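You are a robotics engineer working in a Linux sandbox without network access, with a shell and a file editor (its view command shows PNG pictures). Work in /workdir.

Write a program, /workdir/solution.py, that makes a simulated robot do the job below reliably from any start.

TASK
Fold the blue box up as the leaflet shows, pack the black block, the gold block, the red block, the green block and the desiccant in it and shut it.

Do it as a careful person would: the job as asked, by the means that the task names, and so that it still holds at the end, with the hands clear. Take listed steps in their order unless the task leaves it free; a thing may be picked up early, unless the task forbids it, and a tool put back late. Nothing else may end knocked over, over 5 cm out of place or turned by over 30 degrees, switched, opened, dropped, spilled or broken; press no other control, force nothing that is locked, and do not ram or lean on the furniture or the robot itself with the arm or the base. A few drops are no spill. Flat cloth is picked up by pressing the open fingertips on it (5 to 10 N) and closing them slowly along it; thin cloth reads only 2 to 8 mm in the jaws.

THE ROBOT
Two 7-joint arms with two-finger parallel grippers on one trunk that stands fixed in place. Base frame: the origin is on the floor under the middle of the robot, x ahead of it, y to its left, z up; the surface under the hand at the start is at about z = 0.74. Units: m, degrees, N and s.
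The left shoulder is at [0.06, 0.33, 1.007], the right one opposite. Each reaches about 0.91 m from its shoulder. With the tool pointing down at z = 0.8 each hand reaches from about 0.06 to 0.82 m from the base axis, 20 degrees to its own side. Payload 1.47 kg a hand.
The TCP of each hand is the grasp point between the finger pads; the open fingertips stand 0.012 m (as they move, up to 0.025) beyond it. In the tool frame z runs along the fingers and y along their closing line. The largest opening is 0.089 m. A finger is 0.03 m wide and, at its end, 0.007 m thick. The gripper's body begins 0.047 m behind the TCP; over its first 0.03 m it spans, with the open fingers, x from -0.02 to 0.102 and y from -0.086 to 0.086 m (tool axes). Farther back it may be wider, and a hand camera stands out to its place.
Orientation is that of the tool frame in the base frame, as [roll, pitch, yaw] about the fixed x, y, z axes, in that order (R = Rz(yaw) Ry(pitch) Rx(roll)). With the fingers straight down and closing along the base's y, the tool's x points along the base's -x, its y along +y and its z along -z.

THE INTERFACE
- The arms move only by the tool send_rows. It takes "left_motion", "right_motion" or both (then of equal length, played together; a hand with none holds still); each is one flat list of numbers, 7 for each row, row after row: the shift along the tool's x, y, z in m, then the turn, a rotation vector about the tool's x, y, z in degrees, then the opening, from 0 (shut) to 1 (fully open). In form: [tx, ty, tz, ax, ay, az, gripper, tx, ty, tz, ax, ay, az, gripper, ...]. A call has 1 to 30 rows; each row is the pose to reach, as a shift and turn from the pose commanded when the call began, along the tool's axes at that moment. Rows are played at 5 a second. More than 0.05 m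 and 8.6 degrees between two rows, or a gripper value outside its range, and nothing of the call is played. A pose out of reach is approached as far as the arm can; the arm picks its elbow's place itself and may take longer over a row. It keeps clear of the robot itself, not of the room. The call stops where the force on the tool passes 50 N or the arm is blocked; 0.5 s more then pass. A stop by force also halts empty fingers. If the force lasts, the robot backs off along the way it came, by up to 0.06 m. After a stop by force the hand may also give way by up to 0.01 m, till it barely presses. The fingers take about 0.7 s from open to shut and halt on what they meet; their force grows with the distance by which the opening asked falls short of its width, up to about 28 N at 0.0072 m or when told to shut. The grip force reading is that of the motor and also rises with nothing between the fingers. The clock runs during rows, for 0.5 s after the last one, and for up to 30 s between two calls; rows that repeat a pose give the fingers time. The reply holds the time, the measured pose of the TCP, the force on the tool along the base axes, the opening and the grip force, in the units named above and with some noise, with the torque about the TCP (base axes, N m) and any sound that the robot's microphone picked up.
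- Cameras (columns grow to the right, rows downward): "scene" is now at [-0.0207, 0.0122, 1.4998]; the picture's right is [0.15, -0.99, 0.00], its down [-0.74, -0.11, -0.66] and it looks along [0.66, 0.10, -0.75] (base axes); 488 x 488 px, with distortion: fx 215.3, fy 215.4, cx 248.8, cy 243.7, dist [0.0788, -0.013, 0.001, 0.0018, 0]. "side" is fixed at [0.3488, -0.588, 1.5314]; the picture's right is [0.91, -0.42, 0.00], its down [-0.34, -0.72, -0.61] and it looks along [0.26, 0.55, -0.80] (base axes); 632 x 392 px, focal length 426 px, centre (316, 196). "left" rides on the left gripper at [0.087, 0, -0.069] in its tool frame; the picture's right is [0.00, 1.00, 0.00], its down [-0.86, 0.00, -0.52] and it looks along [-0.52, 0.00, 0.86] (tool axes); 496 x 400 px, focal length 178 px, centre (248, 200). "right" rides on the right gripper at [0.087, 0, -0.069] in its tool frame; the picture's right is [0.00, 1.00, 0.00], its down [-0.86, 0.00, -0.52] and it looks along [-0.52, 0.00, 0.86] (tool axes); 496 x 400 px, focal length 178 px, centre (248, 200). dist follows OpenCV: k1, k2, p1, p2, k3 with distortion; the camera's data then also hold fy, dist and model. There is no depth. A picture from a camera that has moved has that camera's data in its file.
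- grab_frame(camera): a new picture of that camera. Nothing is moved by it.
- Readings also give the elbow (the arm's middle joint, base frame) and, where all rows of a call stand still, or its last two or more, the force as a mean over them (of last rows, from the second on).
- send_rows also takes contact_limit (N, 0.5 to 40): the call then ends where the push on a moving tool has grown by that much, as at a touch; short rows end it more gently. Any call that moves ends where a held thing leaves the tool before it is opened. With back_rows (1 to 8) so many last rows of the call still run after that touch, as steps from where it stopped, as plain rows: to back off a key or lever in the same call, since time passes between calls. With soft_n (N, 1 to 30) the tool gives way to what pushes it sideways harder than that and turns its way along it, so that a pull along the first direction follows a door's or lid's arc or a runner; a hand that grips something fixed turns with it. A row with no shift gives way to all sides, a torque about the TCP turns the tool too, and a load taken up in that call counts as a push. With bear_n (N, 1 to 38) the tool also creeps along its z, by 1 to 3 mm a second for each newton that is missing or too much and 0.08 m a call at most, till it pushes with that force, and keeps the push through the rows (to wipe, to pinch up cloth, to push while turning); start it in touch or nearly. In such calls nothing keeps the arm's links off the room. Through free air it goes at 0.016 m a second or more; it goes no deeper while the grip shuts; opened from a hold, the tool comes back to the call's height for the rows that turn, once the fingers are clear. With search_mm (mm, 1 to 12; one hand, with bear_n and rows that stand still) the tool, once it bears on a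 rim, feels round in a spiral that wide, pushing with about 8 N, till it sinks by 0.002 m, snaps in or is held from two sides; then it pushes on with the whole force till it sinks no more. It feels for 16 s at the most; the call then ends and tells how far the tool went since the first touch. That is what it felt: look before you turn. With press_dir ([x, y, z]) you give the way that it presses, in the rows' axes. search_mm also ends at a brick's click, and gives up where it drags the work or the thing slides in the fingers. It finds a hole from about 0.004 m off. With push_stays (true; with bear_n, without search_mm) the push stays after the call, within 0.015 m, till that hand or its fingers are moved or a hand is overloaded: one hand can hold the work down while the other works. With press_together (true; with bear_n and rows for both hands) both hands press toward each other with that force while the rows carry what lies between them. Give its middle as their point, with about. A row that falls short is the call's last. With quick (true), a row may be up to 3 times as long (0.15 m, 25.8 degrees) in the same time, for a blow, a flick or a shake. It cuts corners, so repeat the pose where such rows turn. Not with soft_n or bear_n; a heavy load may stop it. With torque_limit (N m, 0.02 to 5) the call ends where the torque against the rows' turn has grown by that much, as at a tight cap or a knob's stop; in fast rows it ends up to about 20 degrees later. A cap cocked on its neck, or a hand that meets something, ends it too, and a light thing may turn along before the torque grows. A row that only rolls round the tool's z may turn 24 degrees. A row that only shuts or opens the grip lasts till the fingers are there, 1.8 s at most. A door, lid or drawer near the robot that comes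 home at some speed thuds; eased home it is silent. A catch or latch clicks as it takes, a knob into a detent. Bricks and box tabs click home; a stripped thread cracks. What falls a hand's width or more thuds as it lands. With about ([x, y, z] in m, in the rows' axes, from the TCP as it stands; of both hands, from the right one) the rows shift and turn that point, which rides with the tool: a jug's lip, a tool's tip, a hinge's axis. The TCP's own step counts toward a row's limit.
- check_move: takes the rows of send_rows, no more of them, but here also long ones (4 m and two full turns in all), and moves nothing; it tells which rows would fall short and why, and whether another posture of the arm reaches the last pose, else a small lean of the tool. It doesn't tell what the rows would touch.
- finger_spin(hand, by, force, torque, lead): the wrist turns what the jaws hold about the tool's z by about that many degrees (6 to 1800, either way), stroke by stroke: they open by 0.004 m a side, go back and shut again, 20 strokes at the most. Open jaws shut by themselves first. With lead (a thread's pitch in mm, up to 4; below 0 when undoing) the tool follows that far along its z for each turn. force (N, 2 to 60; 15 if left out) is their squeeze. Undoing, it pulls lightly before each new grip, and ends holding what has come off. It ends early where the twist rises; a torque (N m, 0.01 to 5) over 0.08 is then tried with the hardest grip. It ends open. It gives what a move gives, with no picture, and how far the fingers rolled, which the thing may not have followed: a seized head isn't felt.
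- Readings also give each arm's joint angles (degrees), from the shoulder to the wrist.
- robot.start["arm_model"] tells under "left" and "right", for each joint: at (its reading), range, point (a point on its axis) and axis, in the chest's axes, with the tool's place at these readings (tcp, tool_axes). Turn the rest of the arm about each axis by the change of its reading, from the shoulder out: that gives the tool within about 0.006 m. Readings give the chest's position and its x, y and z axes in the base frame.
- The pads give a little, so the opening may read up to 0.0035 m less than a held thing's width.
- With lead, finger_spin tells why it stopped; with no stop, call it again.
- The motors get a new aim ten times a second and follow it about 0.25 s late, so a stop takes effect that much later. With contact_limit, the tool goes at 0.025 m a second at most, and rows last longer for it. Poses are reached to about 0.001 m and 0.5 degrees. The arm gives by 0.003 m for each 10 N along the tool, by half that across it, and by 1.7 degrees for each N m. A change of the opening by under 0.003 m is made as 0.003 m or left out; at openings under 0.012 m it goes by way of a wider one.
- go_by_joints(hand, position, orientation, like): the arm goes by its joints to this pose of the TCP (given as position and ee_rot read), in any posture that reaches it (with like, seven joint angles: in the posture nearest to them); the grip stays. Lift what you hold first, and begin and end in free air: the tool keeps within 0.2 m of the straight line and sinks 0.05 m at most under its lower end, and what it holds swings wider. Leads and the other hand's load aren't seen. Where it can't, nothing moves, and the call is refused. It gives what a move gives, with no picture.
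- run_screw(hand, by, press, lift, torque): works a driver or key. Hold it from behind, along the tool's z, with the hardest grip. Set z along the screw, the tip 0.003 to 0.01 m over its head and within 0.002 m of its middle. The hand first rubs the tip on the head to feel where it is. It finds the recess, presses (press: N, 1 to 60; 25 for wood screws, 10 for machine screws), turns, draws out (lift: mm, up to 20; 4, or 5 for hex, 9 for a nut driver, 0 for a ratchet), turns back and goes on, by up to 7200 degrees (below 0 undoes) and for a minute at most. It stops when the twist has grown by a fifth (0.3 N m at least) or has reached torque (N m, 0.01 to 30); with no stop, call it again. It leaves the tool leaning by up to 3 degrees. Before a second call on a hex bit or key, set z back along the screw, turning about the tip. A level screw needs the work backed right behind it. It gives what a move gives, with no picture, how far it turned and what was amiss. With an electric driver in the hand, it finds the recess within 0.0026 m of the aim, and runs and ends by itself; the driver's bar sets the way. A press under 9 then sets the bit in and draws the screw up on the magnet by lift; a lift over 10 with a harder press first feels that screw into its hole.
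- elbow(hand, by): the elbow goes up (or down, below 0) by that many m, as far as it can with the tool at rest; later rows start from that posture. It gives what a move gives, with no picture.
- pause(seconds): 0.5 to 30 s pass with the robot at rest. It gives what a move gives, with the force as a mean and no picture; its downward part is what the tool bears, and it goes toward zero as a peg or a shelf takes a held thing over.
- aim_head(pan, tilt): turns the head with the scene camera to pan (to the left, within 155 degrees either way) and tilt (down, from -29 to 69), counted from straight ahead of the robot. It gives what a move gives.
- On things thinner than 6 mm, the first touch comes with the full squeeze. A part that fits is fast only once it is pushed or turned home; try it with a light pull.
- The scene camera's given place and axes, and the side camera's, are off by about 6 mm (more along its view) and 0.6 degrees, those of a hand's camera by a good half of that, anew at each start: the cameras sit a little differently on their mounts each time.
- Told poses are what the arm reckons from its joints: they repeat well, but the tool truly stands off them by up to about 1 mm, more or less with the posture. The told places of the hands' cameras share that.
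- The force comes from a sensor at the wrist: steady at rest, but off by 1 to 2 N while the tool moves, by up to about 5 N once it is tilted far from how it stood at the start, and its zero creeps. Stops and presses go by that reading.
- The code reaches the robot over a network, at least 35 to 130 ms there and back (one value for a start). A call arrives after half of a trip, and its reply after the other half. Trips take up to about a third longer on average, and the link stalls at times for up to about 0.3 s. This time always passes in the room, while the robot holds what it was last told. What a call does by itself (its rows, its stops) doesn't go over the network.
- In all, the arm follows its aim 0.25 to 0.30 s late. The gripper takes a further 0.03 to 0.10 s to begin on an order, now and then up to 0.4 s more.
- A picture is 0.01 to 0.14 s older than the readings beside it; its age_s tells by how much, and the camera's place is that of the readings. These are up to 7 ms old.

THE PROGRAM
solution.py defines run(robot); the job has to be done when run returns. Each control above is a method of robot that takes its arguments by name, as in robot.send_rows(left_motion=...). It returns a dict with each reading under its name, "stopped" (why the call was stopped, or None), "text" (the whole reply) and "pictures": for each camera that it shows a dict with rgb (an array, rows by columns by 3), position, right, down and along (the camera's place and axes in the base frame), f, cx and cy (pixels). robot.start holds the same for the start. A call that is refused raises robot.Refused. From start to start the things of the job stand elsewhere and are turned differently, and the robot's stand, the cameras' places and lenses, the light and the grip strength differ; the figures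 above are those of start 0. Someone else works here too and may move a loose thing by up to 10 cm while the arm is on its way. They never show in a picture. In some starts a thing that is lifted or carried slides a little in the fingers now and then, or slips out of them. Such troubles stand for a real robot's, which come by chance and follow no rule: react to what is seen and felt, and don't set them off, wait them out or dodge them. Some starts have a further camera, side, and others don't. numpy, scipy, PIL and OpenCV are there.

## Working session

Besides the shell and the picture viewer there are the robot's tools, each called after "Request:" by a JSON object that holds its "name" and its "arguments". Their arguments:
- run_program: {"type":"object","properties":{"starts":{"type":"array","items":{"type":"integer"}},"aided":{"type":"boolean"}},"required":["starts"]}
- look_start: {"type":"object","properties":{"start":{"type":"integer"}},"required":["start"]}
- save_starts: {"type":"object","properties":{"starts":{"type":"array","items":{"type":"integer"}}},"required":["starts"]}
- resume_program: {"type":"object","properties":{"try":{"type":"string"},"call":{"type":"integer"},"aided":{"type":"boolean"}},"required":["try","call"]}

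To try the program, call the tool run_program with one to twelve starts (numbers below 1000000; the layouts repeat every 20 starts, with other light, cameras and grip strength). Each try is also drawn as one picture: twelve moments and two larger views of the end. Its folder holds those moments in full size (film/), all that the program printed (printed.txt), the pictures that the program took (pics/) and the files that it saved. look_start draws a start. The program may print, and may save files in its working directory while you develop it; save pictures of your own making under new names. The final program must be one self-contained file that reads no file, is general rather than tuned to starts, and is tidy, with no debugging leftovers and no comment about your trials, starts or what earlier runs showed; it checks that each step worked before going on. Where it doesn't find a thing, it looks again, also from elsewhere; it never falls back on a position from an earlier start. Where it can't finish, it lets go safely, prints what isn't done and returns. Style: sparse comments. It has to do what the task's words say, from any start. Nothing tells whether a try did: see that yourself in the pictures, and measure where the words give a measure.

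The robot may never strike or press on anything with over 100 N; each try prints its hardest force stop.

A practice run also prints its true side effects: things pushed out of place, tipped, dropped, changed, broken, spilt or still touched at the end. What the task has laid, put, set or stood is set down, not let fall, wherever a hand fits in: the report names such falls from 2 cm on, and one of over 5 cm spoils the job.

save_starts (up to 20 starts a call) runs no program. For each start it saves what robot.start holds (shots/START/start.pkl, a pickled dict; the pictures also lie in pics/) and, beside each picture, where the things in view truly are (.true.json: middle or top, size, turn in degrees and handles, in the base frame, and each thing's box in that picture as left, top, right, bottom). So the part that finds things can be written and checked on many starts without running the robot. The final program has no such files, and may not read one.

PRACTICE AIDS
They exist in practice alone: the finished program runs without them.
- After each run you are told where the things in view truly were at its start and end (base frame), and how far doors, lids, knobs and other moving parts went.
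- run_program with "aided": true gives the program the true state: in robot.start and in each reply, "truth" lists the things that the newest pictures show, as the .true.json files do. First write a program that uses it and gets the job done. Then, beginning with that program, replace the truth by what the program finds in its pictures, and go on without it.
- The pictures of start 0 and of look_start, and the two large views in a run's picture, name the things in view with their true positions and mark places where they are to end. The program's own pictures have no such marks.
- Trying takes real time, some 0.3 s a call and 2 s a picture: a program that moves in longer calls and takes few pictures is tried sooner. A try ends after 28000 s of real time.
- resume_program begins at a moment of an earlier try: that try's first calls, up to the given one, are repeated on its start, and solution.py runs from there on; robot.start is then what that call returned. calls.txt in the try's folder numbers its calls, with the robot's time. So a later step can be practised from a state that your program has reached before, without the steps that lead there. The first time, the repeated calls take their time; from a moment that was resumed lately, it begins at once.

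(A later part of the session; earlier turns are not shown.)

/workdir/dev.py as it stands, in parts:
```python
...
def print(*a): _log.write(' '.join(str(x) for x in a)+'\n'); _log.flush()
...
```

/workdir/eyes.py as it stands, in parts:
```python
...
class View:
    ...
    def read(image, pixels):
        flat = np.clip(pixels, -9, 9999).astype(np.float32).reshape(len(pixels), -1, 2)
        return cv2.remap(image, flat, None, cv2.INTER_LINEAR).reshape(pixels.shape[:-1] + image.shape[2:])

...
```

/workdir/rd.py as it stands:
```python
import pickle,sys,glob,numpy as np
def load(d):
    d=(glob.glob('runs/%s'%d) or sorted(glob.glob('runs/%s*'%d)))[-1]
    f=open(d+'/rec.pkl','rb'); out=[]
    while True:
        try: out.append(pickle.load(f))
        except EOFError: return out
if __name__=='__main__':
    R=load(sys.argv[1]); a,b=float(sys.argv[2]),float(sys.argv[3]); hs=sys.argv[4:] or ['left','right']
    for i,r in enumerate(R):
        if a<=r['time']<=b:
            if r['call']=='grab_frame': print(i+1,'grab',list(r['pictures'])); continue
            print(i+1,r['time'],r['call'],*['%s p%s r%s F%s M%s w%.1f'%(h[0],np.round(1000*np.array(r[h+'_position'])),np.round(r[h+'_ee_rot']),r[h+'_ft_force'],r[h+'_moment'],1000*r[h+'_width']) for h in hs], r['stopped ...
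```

```bash
cd /workdir && cat > t20.py <<'P'
from rd import *
import re
d,step,h=sys.argv[1:4]; skip=int(sys.argv[4]) if len(sys.argv)>4 else 1
S=[(m.group(1),int(m.group(2))) for m in re.finditer(r'STEP (.*) call (\d+)',open('runs/'+d+'/log.txt').read())]
R=load(d); k=[i for i,(n,c) in enumerate(S) if step in n][0]
for r in [r for r in R[S[k][1]-3:(S+[(0,len(R))])[k+1][1]] if r['call']!='grab_frame'][::skip]:
    print('%.1f'%r['time'],r['call'][:5],np.round(r[h+'_joint angles']).astype(int),np.round(1000*np.array(r[h+'_position'])).astype(int),np.round(r[h+'_ee_rot']).astype(int),np.round(1000*np.array(r[h+'_elbow'])).astype(int),r[h+'_ft_force'])
P
python3 t20.py 065_start5 "far side" right; python3 t20.py 062_start13 "far side" left 2
```

```text
124.1 send_ [ 31  -2   1 125   0  57  47] [438 -93 934] [180   0 -14] [  94 -308 1302] [-0.1, 0.2, 0.3]
126.5 send_ [ 31  -2   1 125   0  57  47] [438 -93 934] [180   0 -14] [  94 -308 1302] [-0.1, 0.1, 0.2]
128.4 send_ [ 31  -2   1 125   0  57  47] [438 -93 934] [180   0 -14] [  94 -308 1302] [-0.1, 0.2, 0.0]
129.5 go_by [ 31  -2   1 125   0  57  47] [438 -93 934] [180   0 -15] [  94 -308 1302] [0.1, 0.1, 0.0]
135.1 send_ [  76  -15  -46  150   29   24 -175] [405 -74 891] [151   5 178] [  87 -380 1299] [0.7, -0.1, 0.0]
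137.0 send_ [ 154  -11 -108  136   25   17 -158] [406  56 892] [150   5 178] [ 144 -316 1292] [0.9, -0.2, 0.1]
138.7 send_ [ 167  -23 -124  138    2    5 -144] [406  55 826] [151   5 178] [ 209 -319 1264] [0.3, 0.0, 0.3]
141.6 send_ [ 175  -32 -136  138  -20   -2 -129] [406  55 776] [151   5 178] [ 248 -309 1237] [0.8, -0.3, 0.1]
143.0 send_ [ 175  -34 -139  135  -40   -2 -113] [406  56 768] [150   5 178] [ 261 -312 1226] [1.2, 0.7, 2.4]
144.1 send_ [ 173  -37 -138  133  -47   -1 -108] [408  58 766] [150   5 178] [ 269 -319 1218] [-3.3, -3.3, 13.5]
145.1 send_ [ 174  -37 -139  134  -47   -2 -108] [408  58 766] [149   5 178] [ 270 -319 1218] [-2.0, 1.0, 19.8]
146.2 send_ [ 171  -39 -137  132  -58   -1  -99] [409  58 765] [149   5 178] [ 277 -327 1211] [-2.7, -4.2, 29.7]
147.2 send_ [ 171  -39 -138  132  -59   -1  -99] [409  57 766] [149   5 179] [ 277 -328 1211] [-2.3, 0.7, 29.9]
148.7 send_ [ 171  -39 -138  132  -59   -1  -99] [409  57 766] [149   5 179] [ 277 -328 1211] [-2.4, 0.6, 29.9]
149.7 send_ [ 171  -39 -138  132  -59   -1  -99] [409  57 766] [149   5 179] [ 277 -328 1211] [-2.2, 0.7, 29.9]
152.6 send_ [ 171  -39 -138  132  -59   -1  -99] [409  57 766] [149   5 179] [ 277 -328 1211] [-2.2, 0.7, 29.9]
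154.0 send_ [ 171  -39 -138  132  -59   -1  -99] [409  57 766] [149   5 178] [ 277 -328 1211] [-2.2, 0.6, 29.9]
155.3 send_ [ 171  -39 -138  132  -59   -1  -99] [409  57 766] [149   5 179] [ 277 -328 1211] [-2.3, 0.6, 30.1]
157.5 send_ [ 171  -39 -137  132  -59   -1  -99] [408  58 765] [149   5 179] [ 277 -328 1211] [-2.7, 0.1, 30.5]
158.8 send_ [ 171  -39 -137  132  -59   -1  -99] [408  58 765] [149   5 179] [ 277 -328 1211] [-3.1, 0.3, 30.7]
160.0 send_ [ 171  -39 -137  132  -59   -1  -99] [407  58 766] [149   5 179] [ 277 -328 1211] [-3.4, 0.2, 30.8]
161.3 send_ [ 171  -39 -137  132  -59   -1  -99] [407  58 766] [149   5 179] [ 277 -328 1211] [-3.4, -0.1, 30.9]
162.9 pause [ 171  -39 -137  132  -59   -1  -99] [407  58 766] [149   5 179] [ 277 -328 1211] [-3.7, 0.2, 30.8]
165.0 send_ [ 171  -39 -138  132  -59   -1  -99] [407  58 766] [149   5 179] [ 277 -328 1211] [-3.3, 0.3, 30.5]
166.6 send_ [ 171  -39 -137  132  -59   -1  -99] [407  58 766] [149   5 179] [ 277 -328 1211] [-3.6, 0.1, 30.7]
168.4 send_ [ 171  -39 -137  132  -59   -1  -99] [407  58 766] [149   5 179] [ 277 -328 1211] [-3.8, -0.2, 31.1]
169.7 send_ [ 171  -39 -137  132  -59   -1  -99] [407  58 766] [149   5 179] [ 277 -328 1211] [-3.6, 0.0, 30.7]
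171.0 send_ [ 171  -39 -137  132  -59   -1  -99] [407  58 765] [149   5 179] [ 277 -328 1211] [-3.6, 0.1, 30.8]
172.2 send_ [ 171  -39 -137  132  -59   -1  -99] [407  58 765] [149   5 179] [ 277 -328 1211] [-3.8, 0.0, 30.8]
173.5 send_ [ 171  -39 -137  132  -59   -1  -99] [407  58 765] [149   5 179] [ 277 -328 1211] [-3.7, -0.1, 30.5]
175.3 send_ [ 171  -39 -137  132  -59   -1  -99] [407  58 765] [149   5 179] [ 277 -328 1211] [-3.9, -0.1, 30.7]
177.8 send_ [ 171  -39 -137  132  -59   -1  -99] [407  58 765] [149   5 179] [ 277 -328 1211] [-3.8, 0.0, 30.7]
178.9 send_ [ 171  -39 -137  132  -59   -1  -99] [407  58 765] [149   5 179] [ 277 -328 1211] [-3.7, 0.1, 30.6]
179.9 send_ [ 171  -39 -137  132  -59   -1  -99] [407  58 765] [149   5 179] [ 277 -328 1211] [-3.8, 0.0, 30.6]
181.0 send_ [ 171  -39 -137  132  -59   -1  -99] [407  58 765] [149   5 179] [ 277 -328 1211] [-3.9, 0.0, 30.8]
182.1 send_ [ 171  -39 -137  132  -59   -1  -99] [407  58 765] [149   5 179] [ 277 -328 1211] [-3.8, 0.0, 30.6]
183.1 send_ [ 171  -39 -137  132  -59   -1  -99] [407  58 765] [149   5 179] [ 277 -328 1211] [-3.8, 0.0, 30.7]
187.7 pause [ 171  -39 -137  132  -59   -1  -99] [407  58 765] [149   5 179] [ 277 -328 1211] [-3.9, 0.1, 30.7]
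190.0 send_ [ 171  -39 -137  132  -59   -1  -99] [407  58 765] [149   5 179] [ 277 -328 1211] [-3.8, 0.1, 30.7]
191.2 send_ [ 171  -39 -137  132  -59   -1  -99] [407  58 765] [149   5 179] [ 277 -328 1211] [-3.9, 0.1, 30.7]
192.8 send_ [ 171  -38 -136  132  -58    1  -98] [406  58 768] [150   5 178] [ 273 -327 1215] [0.8, -0.3, 1.1]
194.2 send_ [ 148  -36 -107  135  -47   16 -106] [406  58 858] [150   5 178] [ 242 -387 1235] [0.6, -0.1, 0.1]
195.1 send_ [ 141  -35  -98  134  -42   21 -109] [407  58 891] [150   5 178] [ 229 -400 1242] [0.6, -0.4, -0.1]
197.8 send_ [ 123  -29  -82  123  -32   65 -123] [439 -91 934] [180   0 180] [ 177 -415 1267] [-0.2, 0.1, -0.1]
122.3 send_ [ 21   0  15 122   0  58  53] [432  61 934] [-180    0   17] [ 103  299 1300] [-0.1, 0.0, 0.1]
127.1 send_ [ 21   0  15 122   0  58  53] [432  61 934] [-180    0   17] [ 103  299 1300] [-0.2, 0.1, 0.1]
134.7 send_ [  46  -15  -19  151   37   30 -175] [400 104 892] [-152    1 -171] [  54  361 1303] [0.0, -0.3, 0.2]
137.9 send_ [ 159  -20 -116  143   16    5 -158] [400 -26 825] [-150    5 -178] [ 193  330 1273] [-0.1, 0.3, -0.1]
142.1 send_ [ 172  -30 -132  143    5   -5 -153] [400 -27 767] [-150    5 -178] [ 242  317 1242] [-0.9, 1.0, 3.2]
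144.3 send_ [ 171  -31 -131  142    4   -5 -153] [401 -26 766] [-150    5 -179] [ 246  320 1239] [-5.3, 5.1, 22.1]
146.4 send_ [ 170  -32 -131  143    3   -6 -154] [401 -26 765] [-149    5 -179] [ 248  323 1237] [-5.5, 3.0, 32.6]
148.9 send_ [ 170  -32 -131  143    3   -6 -154] [401 -26 766] [-149    5 -179] [ 249  323 1237] [-3.0, -1.5, 28.6]
152.7 send_ [ 170  -32 -131  143    3   -6 -154] [401 -26 766] [-149    5 -179] [ 249  323 1237] [-2.9, -1.6, 28.4]
155.1 send_ [ 170  -32 -131  143    3   -6 -154] [401 -26 766] [-149    5 -179] [ 249  323 1237] [-2.7, -1.6, 28.3]
158.6 send_ [ 170  -32 -130  143    3   -6 -154] [400 -26 765] [-149    5 -179] [ 249  324 1237] [-4.3, -1.3, 29.0]
161.2 send_ [ 170  -32 -130  143    3   -6 -154] [400 -26 765] [-149    5 -179] [ 249  324 1237] [-4.9, -1.0, 29.8]
164.1 pause [ 170  -32 -130  143    3   -6 -154] [400 -26 765] [-149    5 -179] [ 248  324 1237] [-5.1, -0.9, 29.7]
167.8 send_ [ 170  -32 -130  143    3   -6 -154] [400 -26 765] [-149    5 -179] [ 248  324 1237] [-5.2, -0.9, 29.6]
171.0 send_ [ 170  -32 -130  143    3   -6 -154] [400 -26 765] [-149    5 -179] [ 248  324 1237] [-5.7, -0.9, 29.9]
173.5 send_ [ 170  -32 -130  143    3   -6 -154] [399 -26 765] [-149    5 -179] [ 248  324 1237] [-5.7, -0.8, 29.8]
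176.9 send_ [ 170  -32 -130  143    3   -6 -154] [399 -26 765] [-149    5 -179] [ 248  324 1237] [-5.6, -0.8, 29.8]
180.4 send_ [ 170  -32 -130  143    3   -6 -154] [399 -26 765] [-149    5 -179] [ 248  324 1237] [-5.6, -0.8, 29.4]
182.6 send_ [ 170  -32 -130  143    3   -6 -154] [399 -26 765] [-149    5 -179] [ 248  324 1237] [-5.6, -1.1, 29.5]
184.7 send_ [ 170  -32 -130  143    3   -6 -154] [399 -26 765] [-149    5 -179] [ 248  324 1237] [-5.6, -0.9, 29.5]
190.4 pause [ 170  -32 -130  143    3   -6 -154] [399 -26 765] [-149    5 -179] [ 248  324 1237] [-5.4, -0.8, 29.5]
193.9 send_ [ 170  -32 -130  143    3   -6 -154] [400 -26 765] [-149    5 -179] [ 248  324 1237] [-5.4, -0.7, 29.7]
196.9 send_ [ 144  -19 -102  143    6   10 -149] [400 -25 858] [-150    5 -178] [ 176  352 1280] [-0.6, -0.2, -0.2]
200.6 send_ [ 100    0  -64  123    0   57 -144] [434  63 935] [-180    0 -180] [ 103  301 1300] [-0.4, -0.3, -0.2]
```

```bash
cd /workdir && cat t15.py t_common.py last.sh; ls -la st.py steps.py; head -c 1500 st.py; grep -h "roll165" runs/06[0125]_*/log.txt runs/059_*/log.txt | awk '{print $(NF-2),$(NF-1)}' | sort | uniq -c | sort -k1nr | head -20
```

```text
from t_common import *
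exec(open('job.py').read()+open('fold.py').read()+open('lid2.py').read()+open('pack2.py').read())
def rebuild(d):
    t=[float(l.split()[0]) for l in open('runs/'+d+'/log.txt') if ' survey ' in l][-1]
    G=grabs(d,0,t+.05)
    views=[v for v in G if v.name in HANDS][-6:]
    box=fit(views, search(views, G[-1].before, np.arange(-45, 46, 3.))[0], dict(x=20, y=20, z=1, yaw=5))[0]
    class Rb: start=pickle.load(open('shots/15/start.pkl','rb'))
    J=Job(Rb()); J.note=lambda *a,**k: print(*a); J.adopt(box)
    for n in ITEMS:
        p,yy,s=find_item(views,n,[box['z']],vec(box['x'],box['y'],box['z']))
        if s>.5: J.items[n]=(p,yy)
    J.bench=Bench(views,box,J.items)
    return J
if __name__=='__main__':
    job=rebuild(sys.argv[1])
    for yaw in (0,5,10):
      for y in range(-80,130,20):
        pose=vec(float(sys.argv[2]),y,yaw); frame = vec(*pose[:2], job.box['z']), turn(Z, pose[2])
        reach = [side_worker(job, 1, frame)[1], wing_hands(job, frame)[1]]
        reach += [job.stretch(h, (vec(135, OWN[h] * 120, 12), tool(0), 0), frame) for h in HANDS]
        reach += [job.stretch(h, (vec(-20, -OWN[h] * 20, 5), tool(0), 0), frame) for h in HANDS]
        print(yaw,y,fm(reach),side_worker(job,1,frame)[0],wing_hands(job,frame)[0][1],'%.0f %.0f'%(room(job,pose,BORDER),room(job,pose,FINGERS)), '%.0f'%(job.bench.edge + 14 - (BORDER @ frame[1].T)[:, 0].min() - pose[0]))
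import json,glob,pickle,time,sys
exec(open('core.py').read()+open('eyes.py').read()+open('things.py').read())
from rd import load
FLAT={**{n:0. for n in PANELS},'x':480.,'y':0.,'z':740.,'yaw':0.}
def fm(a): return '['+' '.join('%.0f' % x if abs(x) >= 20 else '%.1f' % x for x in a)+']'
def grabs(d,a=0,b=1e9):
    R=load(d); out=[]; T={}; A=Arms.__new__(Arms)
    for i,r in enumerate(R):
        T={**T,**r['T']}
        if r['call']!='grab_frame': A.last=r
        if r['call']=='grab_frame' and a<=r['time']<=b:
            n=list(r['pictures'])[0]
            v=View(n,r['pictures'][n],r['w'][HANDS.index(n)] if n in HANDS else 0,R[-1]['fix'].get(n,np.zeros(6)),R[-1]['wood'].get(n))
            v.before=r['box']; v.after=next((q['box'] for q in R[i:] if q['call']!='grab_frame'),r['box']); v.T=T; v.t=r['time']; v.raw=r['pictures'][n]['rgb']
            for h in set(HANDS)-{n}:
                for body in A.bodies(h): v.hide(body)
            v.fresh=r['T']; out.append(v)
    return out
def draw(v,state=None,k=2,items=()):
    im=cv2.resize((v.raw*(0.6+0.4*v.free[...,None]))[...,::-1].astype('u1'),None,fx=k,fy=k,interpolation=cv2.INTER_CUBIC)
    dot=lambda p,c: cv2.circle(im,tuple(np.int32((p+.5)*k*8-4)),10,c,-1,cv2.LINE_AA,3)
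    if state:
        i,f,at,normal=outline(v,state)
        off,fall=v.find_edges(v.tone,at,normal,2)
        for p,o,fl,n in zip(at,off,fall,normal): dot(p,(0,255,0) if fl>16 and abs(o)<1 else (0,255,255) if fl>16 else (0,0,255))
    for n,place,yaw in items:
        R=turn(Z,yaw); pts=rim(n,(v.pose()[0]-place)@R,False)[0]
        for p in v.project(pts@R.T+place): dot(p,(255,0,255))
    cv2.putText(im,'%s %.0f'%(v.name,v.t),(5,20),0,0.6,(0,0,255),2)
    return im
def sheet(ims,cols,out='v/a.png'):
    while len(ims)%cols: ims.append(ims[0]*0)
    cv2.imwrite(out,np.vstack([np.hstack(ims[r:r+cols]) for r in range(0,len(ims),cols)]))
#!/bin/bash
d=$(ls -d runs/* | tail -1); echo $d; cat $d/log.txt | sed "$2"; f=$(ls $d/pics/*.png | grep -v /000 | tail -12); [ -n "$f" ] && python3 mont.py v/a.png 4 ${1:-0.7} $f
-rw-r--r-- 1 agent agent  1421 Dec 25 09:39 st.py
-rw-r--r-- 1 agent agent 11991 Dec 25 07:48 steps.py
def park(h):
    return (vec(20, 260 if h == 'left' else -260, 170), tool(0), 1)

def pack(A):
    A.travel(170, left=park('left'), right=park('right')); A.snap('side', 'left', 'right')
    P = {n: (A.axes.T @ (vec(*A.T[n]['centre']) * 1000 - A.origin), A.T[n]['yaw'] - A.T['blue box']['yaw'] + 180, 0) for n in ITEMS}
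    for n in ITEMS:
        p, yaw, _ = P.pop(n)
        plan = plan_carry(A, n, p, yaw, box_solids(8, 0) + [x for k, v in P.items() for x in item_solids(k, *v)])[0]
        h, (p, R), path, g = plan['hand'], plan['grasp'], plan['path'], plan['opening']
        print(n, h, fm(plan['note']))
        if abs(A.way(OTHER[h])[0][1]) < 250: A.go(**{OTHER[h]: park(OTHER[h])})
        A.go(**{h: [(vec(*p[:2], 130), R, g), (p + Z * 75,)]}, rest=1); A.tare(h)
        A.lower(h, (p, R, g)); A.go(**{h: (None, None, 0)}, rest=2)
        A.go(**{h: path[:5]}, carrying=True, rest=2)
        A.lower(h, (path[5][0] + Z * 2, path[5][1])); A.go(**{h: (path[6][0] + Z * 2,)}, step=5); A.go(**{h: (path[6][0] - Z * 1.5,)}, rest=1)
        A.go(**{h: (None, None, (SIZES[n][0] + 9) / STROKE)}, rest=1); A.shift(h, Z * 80); A.snap(h)
        print('   at', fm(A.axes.T @ (vec(*A.T[n]['centre']) * 1000 - A.origin)), A.T[n]['yaw'] - A.T['blue box']['yaw'] + 180)
        P[n] = (SLOTS[n], 0, 3)
    A.show('packed')

def run(robot):
    A = Dev(robot); A.snap('side', 'scene'); A.truth(); A.show('start')
    shut2(A)
     11 FW=80 WT=72
      7 FW=81 WT=72
      4 FAULT cut
      4 FW=81 WT=71
      3 FW=79 WT=74
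      2 FW=79 WT=72
      2 FW=80 WT=73
      2 FW=82 WT=69
      2 FW=82 WT=70
      1 -0.0 2.6]
      1 -0.1 3.5]
      1 0.1 3.0]
      1 0.3 2.9]
      1 0.3 3.2]
      1 0.4 2.5]
      1 0.5 2.7]
      1 0.5 3.9]
      1 0.6 3.6]
      1 0.7 3.2]
      1 1.3 5.9]
```

```bash
cd /workdir && grep -h " pinch " runs/06[0125]_*/log.txt runs/059_*/log.txt | sed 's/.* w\([0-9]*\).*/\1/' | sort -n | uniq -c; grep -h " seat " runs/06[012]_*/log.txt runs/059_*/log.txt | wc -l;  grep -h " pinch " runs/06[012]_*/log.txt runs/059_*/log.txt | wc -l; grep -h -A3 " pinch " runs/062_start{0,5,17}/log.txt | cut -c1-150; grep -h -B3 " pinch " runs/062_start{0,5}/log.txt | cut -c1-150; grep -h "  up l" runs/06[012]_*/log.txt | cut -c1-100 | awk '{print $(NF-2),$(NF-1),$NF}' | grep FW | sort | uniq -c
```

```text
      4 0
     44 9
      6 10
      1 31
      1 32
      1 36
      1 38
46
46
382.1   pinch l[0.5 84 8.4] F[0.5 0.8 1.6] w10 FW=90 WT=72 IW=108
   !! 387.8 ['heard: click, click']
390.9   seat l[0.6 79 52] F[-10.3 4.8 24] w0 FW=91 WT=91 IW=88
399.1  box [507 -19.6 -2.3] 0.88 [-0.2 0.4 -0.3] FW=91/89 WT=92/92 IW=87/87 FS=91/ FFE=90/90 NS=89/ NFE=90/90
--
393.2   pinch l[0.9 84 7.9] F[-0.1 2.9 5.0] w9 FW=90 WT=71 IW=109
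   !! 398.2 ['heard: click, click']
400.4   seat l[0.5 79 51] F[-8.8 1.1 22] w0 FW=90 WT=91 IW=88
408.4  box [419 167 0.1] 0.85 [-0.3 -1.2 0.1] FW=92/89 WT=92/92 IW=87/88 FS=91/ FFE=90/90 NS=89/ NFE=90/90
--
373.4   pinch l[-0.7 84 6.2] F[-2.4 -1.7 -0.4] w9 FW=90 WT=71 IW=109
   !! 378.4 ['heard: click, click']
381.4   seat l[0.4 79 51] F[-9.3 6.5 23] w0 FW=91 WT=94 IW=85
389.1  box [523 -53 2.8] 0.83 [2.0 -0.6 -0.2] FW=93/89 WT=92/94 IW=87/85 FS=91/ FFE=90/90 NS=90/ NFE=90/90
372.6   roll165 l[0.6 73 56] F[-1.0 -0.0 2.7] w46 FW=83 WT=70 IW=9
375.1   roll195 l[0.4 66 40] F[-0.1 -0.5 3.4] w48 FW=89 WT=87 IW=12
377.5   roll225 l[1.0 71 29] F[-0.3 -0.0 4.9] w36 FW=89 WT=98 IW=31
382.1   pinch l[0.5 84 8.4] F[0.5 0.8 1.6] w10 FW=90 WT=72 IW=108
--
384.5   roll195 l[0.6 66 38] F[-0.4 -0.2 3.2] w46 FW=88 WT=91 IW=10
   !! 387.7 ['stopped in row 3 (left hand): the held thing left the tool; the commanded pose is now the measured one']
388.5   roll225 l[1.1 71 28] F[0.4 -0.7 5.6] w36 FW=90 WT=98 IW=31
393.2   pinch l[0.9 84 7.9] F[-0.1 2.9 5.0] w9 FW=90 WT=71 IW=109
      2 FW=86 WT=13 IW=-9
      1 FW=86 WT=15 IW=-9
      2 FW=88 WT=12 IW=-9
      3 FW=88 WT=13 IW=-10
      1 FW=88 WT=14 IW=-10
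      1 FW=88 WT=14 IW=-11
      1 FW=89 WT=11 IW=-10
      1 FW=89 WT=11 IW=-9
      1 FW=89 WT=12 IW=-10
      1 FW=89 WT=12 IW=-9
      2 FW=90 WT=10 IW=-9
      2 FW=90 WT=11 IW=-10
      1 FW=90 WT=12 IW=-10
      1 FW=91 WT=10 IW=-10
      2 FW=91 WT=9 IW=-9
```

```bash
cd /workdir && python3 t20.py 060_start41 "near wing" right | cut -c1-100 | uniq -f2; python3 t20.py 060_start41 "front ears" left | cut -c1-100| uniq -f2; python3 t20.py 060_start41 "near side" left | cut -c1-100| uniq -f2 | head -12; grep -h "out of reach" runs/06[0125]_*/log.txt runs/059_*/log.txt | cut -c1-200
```

```text
498.2 send_ [ 13  -8  31 122   4  64   6] [367 -18 979] [-180    0   36] [  60 -302 1303] [0.5, 0.0,
500.7 send_ [ 13  -8  31 122   5  64   6] [367 -18 979] [-180    0   36] [  60 -302 1303] [0.6, 0.1,
504.0 send_ [ 14 -64  -1 173  47  65  -2] [ 252 -140  967] [-136    0   -4] [-174 -388 1182] [0.4, 0
506.7 send_ [ 14 -64  -1 173  47  65  -2] [ 252 -140  967] [-135    0   -4] [-174 -389 1182] [0.6, 0
508.1 send_ [ 14 -64  -1 173  47  65  -2] [ 252 -140  967] [-135    0   -4] [-174 -389 1182] [0.4, 0
509.1 send_ [ 14 -64  -1 173  47  65  -2] [ 252 -140  967] [-135    0   -4] [-174 -389 1182] [0.5, 0
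514.7 send_ [ 73 -82 -84 178 -65  36  65] [253 -97 899] [-132    0   -4] [  26 -622 1056] [0.5, 0.6,
516.4 send_ [ 95 -65 -97 171 -91  17  88] [255 -59 864] [-132    0   -4] [ 137 -593 1125] [1.4, -0.5
519.0 send_ [ 92 -66 -95 172 -86  18  84] [255 -64 868] [-133    0   -4] [ 123 -596 1124] [-0.7, -2.
524.5 send_ [ 98 -57 -87 168 -70  12 160] [283 -45 890] [-169   46  -79] [ 146 -565 1168] [1.1, -1.9
527.1 send_ [ 98 -57 -87 168 -70  11 159] [282 -45 890] [-169   46  -79] [ 146 -565 1168] [1.2, -1.6
529.3 send_ [ 96 -62 -90 170 -81  15 126] [262 -50 882] [-140   28  -33] [ 138 -582 1145] [-1.7, -1.
531.1 send_ [ 96 -62 -90 170 -81  15 126] [263 -50 882] [-140   28  -33] [ 139 -582 1145] [0.4, 0.7,
533.4 send_ [ 65 -98 -65 174 -43  58 100] [ 259 -140  964] [-140   28  -33] [ -19 -616  986] [0.5, 0
534.8 send_ [ 65 -98 -65 175 -43  58 100] [ 259 -140  964] [-140   28  -33] [ -20 -616  986] [0.6, 0
536.0 send_ [ 65 -98 -65 175 -43  58  99] [ 259 -140  964] [-140   28  -33] [ -20 -616  986] [0.5, 0
538.0 send_ [ 65 -99 -65 175 -43  58  99] [ 258 -141  964] [-140   28  -33] [ -21 -616  985] [0.2, 0
541.3 send_ [130 -32 -74 122 -32  71 114] [368 -20 970] [-180    0  -44] [ 189 -405 1264] [0.5, -0.2
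166.3 send_ [  1 -26   8 147   4  59 -88] [386 280 935] [-180    0  -93] [ -21  324 1294] [-0.6, 0.1
168.1 send_ [  1 -26   8 147   4  59 -88] [386 279 935] [-180    0  -93] [ -20  324 1294] [-0.5, 0.2
170.1 send_ [ -4  -6   0 120   0  66 -94] [500 361 985] [180   0 -90] [  82  332 1304] [-0.7, -0.1, 
171.2 go_by [ -4  10   0 111   0  59 -94] [570 360 931] [180   0 -90] [ 162  336 1287] [-0.6, -0.3, 
176.6 send_ [-17 -52   8 169   7  63 -18] [276 366 894] [-180    0   -3] [-128  266 1229] [-0.6, -0.
177.8 send_ [-10 -54  14 169  13  64 -10] [274 316 894] [-180    0   -3] [-144  282 1219] [-0.2, 0.0
180.2 send_ [-10 -54  14 169  13  64 -10] [274 316 894] [-180    0   -3] [-143  282 1219] [-0.2, 0.0
181.5 send_ [-10 -54  14 169  13  64 -10] [274 316 894] [-180    0   -3] [-143  282 1219] [-0.1, -0.
182.5 send_ [-10 -54  14 169  13  64 -10] [274 316 894] [-180    0   -3] [-143  282 1219] [-0.1, 0.0
183.5 send_ [-10 -54  14 169  13  64 -10] [274 316 894] [-180    0   -3] [-143  282 1219] [-0.2, -0.
184.5 send_ [-10 -54  14 169  13  64 -10] [274 316 894] [-180    0   -3] [-143  282 1219] [-0.1, -0.
185.6 send_ [-10 -54  14 169  13  64 -10] [274 316 894] [-180    0   -3] [-143  282 1219] [-0.2, 0.1
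186.6 send_ [-10 -54  14 169  13  64 -10] [274 316 894] [-180    0   -3] [-143  282 1219] [0.0, -0.2
188.2 send_ [  0 -49  23 176  22  52  -1] [260 268 837] [-180    0   -3] [-131  309 1234] [-0.2, -0.
189.8 send_ [  1 -31  27 180  27  30  -2] [260 268 777] [-180    0   -3] [ -50  309 1283] [-0.3, -0.
195.2 send_ [-13  -3  32 156   8  37  10] [338 226 777] [180  10  -3] [  93  309 1302] [0.3, 0.1, 0.
196.9 send_ [-13  -3  32 156   8  37  10] [338 226 777] [180  10  -3] [  93  309 1302] [0.3, 0.3, 0.
198.7 send_ [-14 -10  28 163  10  31   2] [334 270 777] [-180    5   -3] [  63  305 1304] [-0.1, 0.0
199.7 send_ [-11 -23  25 160  14  46  -2] [333 270 837] [-180    5   -3] [  -5  294 1295] [-0.2, 0.2
201.3 send_ [-17   6  25 134  -3  41   7] [490 272 837] [180   0  -3] [ 139  332 1294] [-0.6, 0.0, 0
202.8 send_ [-16  10  23 135  -8  35  10] [499 274 809] [-180   -1   -3] [ 162  338 1287] [-2.4, 0.6
204.5 send_ [-17   2  24 133  -2  44   6] [499 274 867] [-180   -1   -3] [ 123  327 1298] [-0.3, 0.1
205.7 send_ [-17  -1  24 131   0  48   5] [498 274 894] [-180   -1   -3] [ 108  322 1301] [-0.3, -0.
208.1 send_ [-12 -28  20 148  11  59  -3] [383 279 933] [180   0  -3] [ -29  292 1289] [-0.2, 0.2, 0
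23.4 send_ [-20 -28  29 149  16  56  -3] [382 272 914] [180   0   0] [ -22  273 1288] [-0.2, 0.1, 0.
28.6 send_ [-20 -28  29 149  16  56  -3] [382 272 914] [180   0   0] [ -22  273 1288] [-0.3, 0.1, 0.
30.4 send_ [-29  -7  24 121   3  66  -7] [500 360 986] [180   0   0] [  82  318 1304] [-0.7, -0.1, 0
31.8 go_by [ -4  10   1 111   0  59  -3] [571 360 931] [180   0   0] [ 161  337 1287] [-0.3, 0.0, 0.
35.6 send_ [ 30 -48  17 168   9  53 -55] [252 161 894] [-172    0  -92] [-108  410 1239] [-0.4, 0.0,
38.0 send_ [ 30 -48  17 168   9  53 -55] [252 161 894] [-172    0  -92] [-108  410 1239] [-0.6, 0.0,
39.4 send_ [ 30 -48  17 168   9  53 -55] [252 161 894] [-172    0  -92] [-108  410 1239] [-0.3, 0.1,
40.4 send_ [ 30 -48  17 168   9  53 -55] [252 161 894] [-172    0  -92] [-108  410 1239] [-0.7, 0.1,
41.5 send_ [ 30 -48  17 168   9  53 -55] [252 161 894] [-172    0  -92] [-108  410 1239] [-0.5, 0.0,
42.5 send_ [ 30 -48  17 168   9  53 -55] [252 161 894] [-172    0  -92] [-108  410 1239] [-0.3, 0.2,
43.5 send_ [ 30 -48  17 168   9  53 -55] [252 161 894] [-172    0  -92] [-108  410 1239] [-0.4, 0.1,
44.5 send_ [ 30 -48  17 168   9  53 -55] [252 161 894] [-172    0  -92] [-108  410 1239] [-0.5, 0.2,
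   !! 3.5 ['left hand out of reach, approached as far as the arm can: row 10 (row 10: joint 7 at its end (1 is at the shoulder); short by 0.007 m and 7.0 degrees)']
   !! 985.9 ['right hand out of reach, approached as far as the arm can: row 22 (row 22: the arm is stretched; short by 0.009 m and 2.0 degrees)']
   !! 987.4 ['right hand out of reach, approached as far as the arm can: row 1 (row 1: the arm is stretched; short by 0.039 m and 5.0 degrees)']
   !! 988.7 ['right hand out of reach, approached as far as the arm can: row 1 (row 1: the arm is stretched; short by 0.013 m and 0.0 degrees)']
   !! 4.3 ['left hand out of reach, approached as far as the arm can: row 11 (row 11: joint 7 at its end (1 is at the shoulder); short by 0.015 m and 5.0 degrees)']
   !! 5.5 ['left hand out of reach, approached as far as the arm can: row 10 (row 10: joint 7 at its end (1 is at the shoulder); short by 0.003 m and 1.0 degrees)']
   !! 808.1 ['left hand out of reach, approached as far as the arm can: row 8 (row 8: the arm would meet the other arm; short by 0.004 m and 0.0 degrees)']
   !! 7.9 ['right hand out of reach, approached as far as the arm can: row 10 (row 10: joint 7 at its end (1 is at the shoulder); short by 0.002 m and 8.0 degrees)']
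   !! 9.6 ['right hand out of reach, approached as far as the arm can: row 11 (row 11: joint 7 at its end (1 is at the shoulder); short by 0.017 m and 8.0 degrees)']
   !! 5.5 ['left hand out of reach, approached as far as the arm can: row 10 (row 10: joint 7 at its end (1 is at the shoulder); short by 0.003 m and 1.0 degrees)']
   !! 3.3 ['left hand out of reach, approached as far as the arm can: row 10 (row 10: joint 7 at its end (1 is at the shoulder); short by 0.007 m and 7.0 degrees)']
   !! 808.8 ['left hand out of reach, approached as far as the arm can: row 7 (row 7: joint 1, 7 at its end (1 is at the shoulder); short by 0.006 m and 1.0 degrees)']
   !! 813.0 ['left hand out of reach, approached as far as the arm can: row 2 (row 2: joint 1, 7 at its end (1 is at the shoulder); short by 0.02 m and 1.0 degrees)']
   !! 841.9 ['left hand out of reach, approached as far as the arm can: row 6 (row 6: joint 1, 7 at its end (1 is at the shoulder); short by 0.007 m and 1.0 degrees)']
   !! 875.6 ['left hand out of reach, approached as far as the arm can: row 6 (row 6: joint 1, 7 at its end (1 is at the shoulder); short by 0.006 m and 1.0 degrees)']
   !! 908.6 ['left hand out of reach, approached as far as the arm can: row 6 (row 6: joint 1, 7 at its end (1 is at the shoulder); short by 0.007 m and 1.0 degrees)']
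   !! 9.6 ['right hand out of reach, approached as far as the arm can: row 11 (row 11: joint 7 at its end (1 is at the shoulder); short by 0.017 m and 8.0 degrees)']
   !! 743.9 ['right hand out of reach, approached as far as the arm can: row 5 (row 5: the arm is stretched; short by 0.006 m and 1.0 degrees)']
   !! 823.0 ['right hand out of reach, approached as far as the arm can: row 3 (row 3: the arm is stretched; short by 0.008 m and 1.0 degrees)']
```

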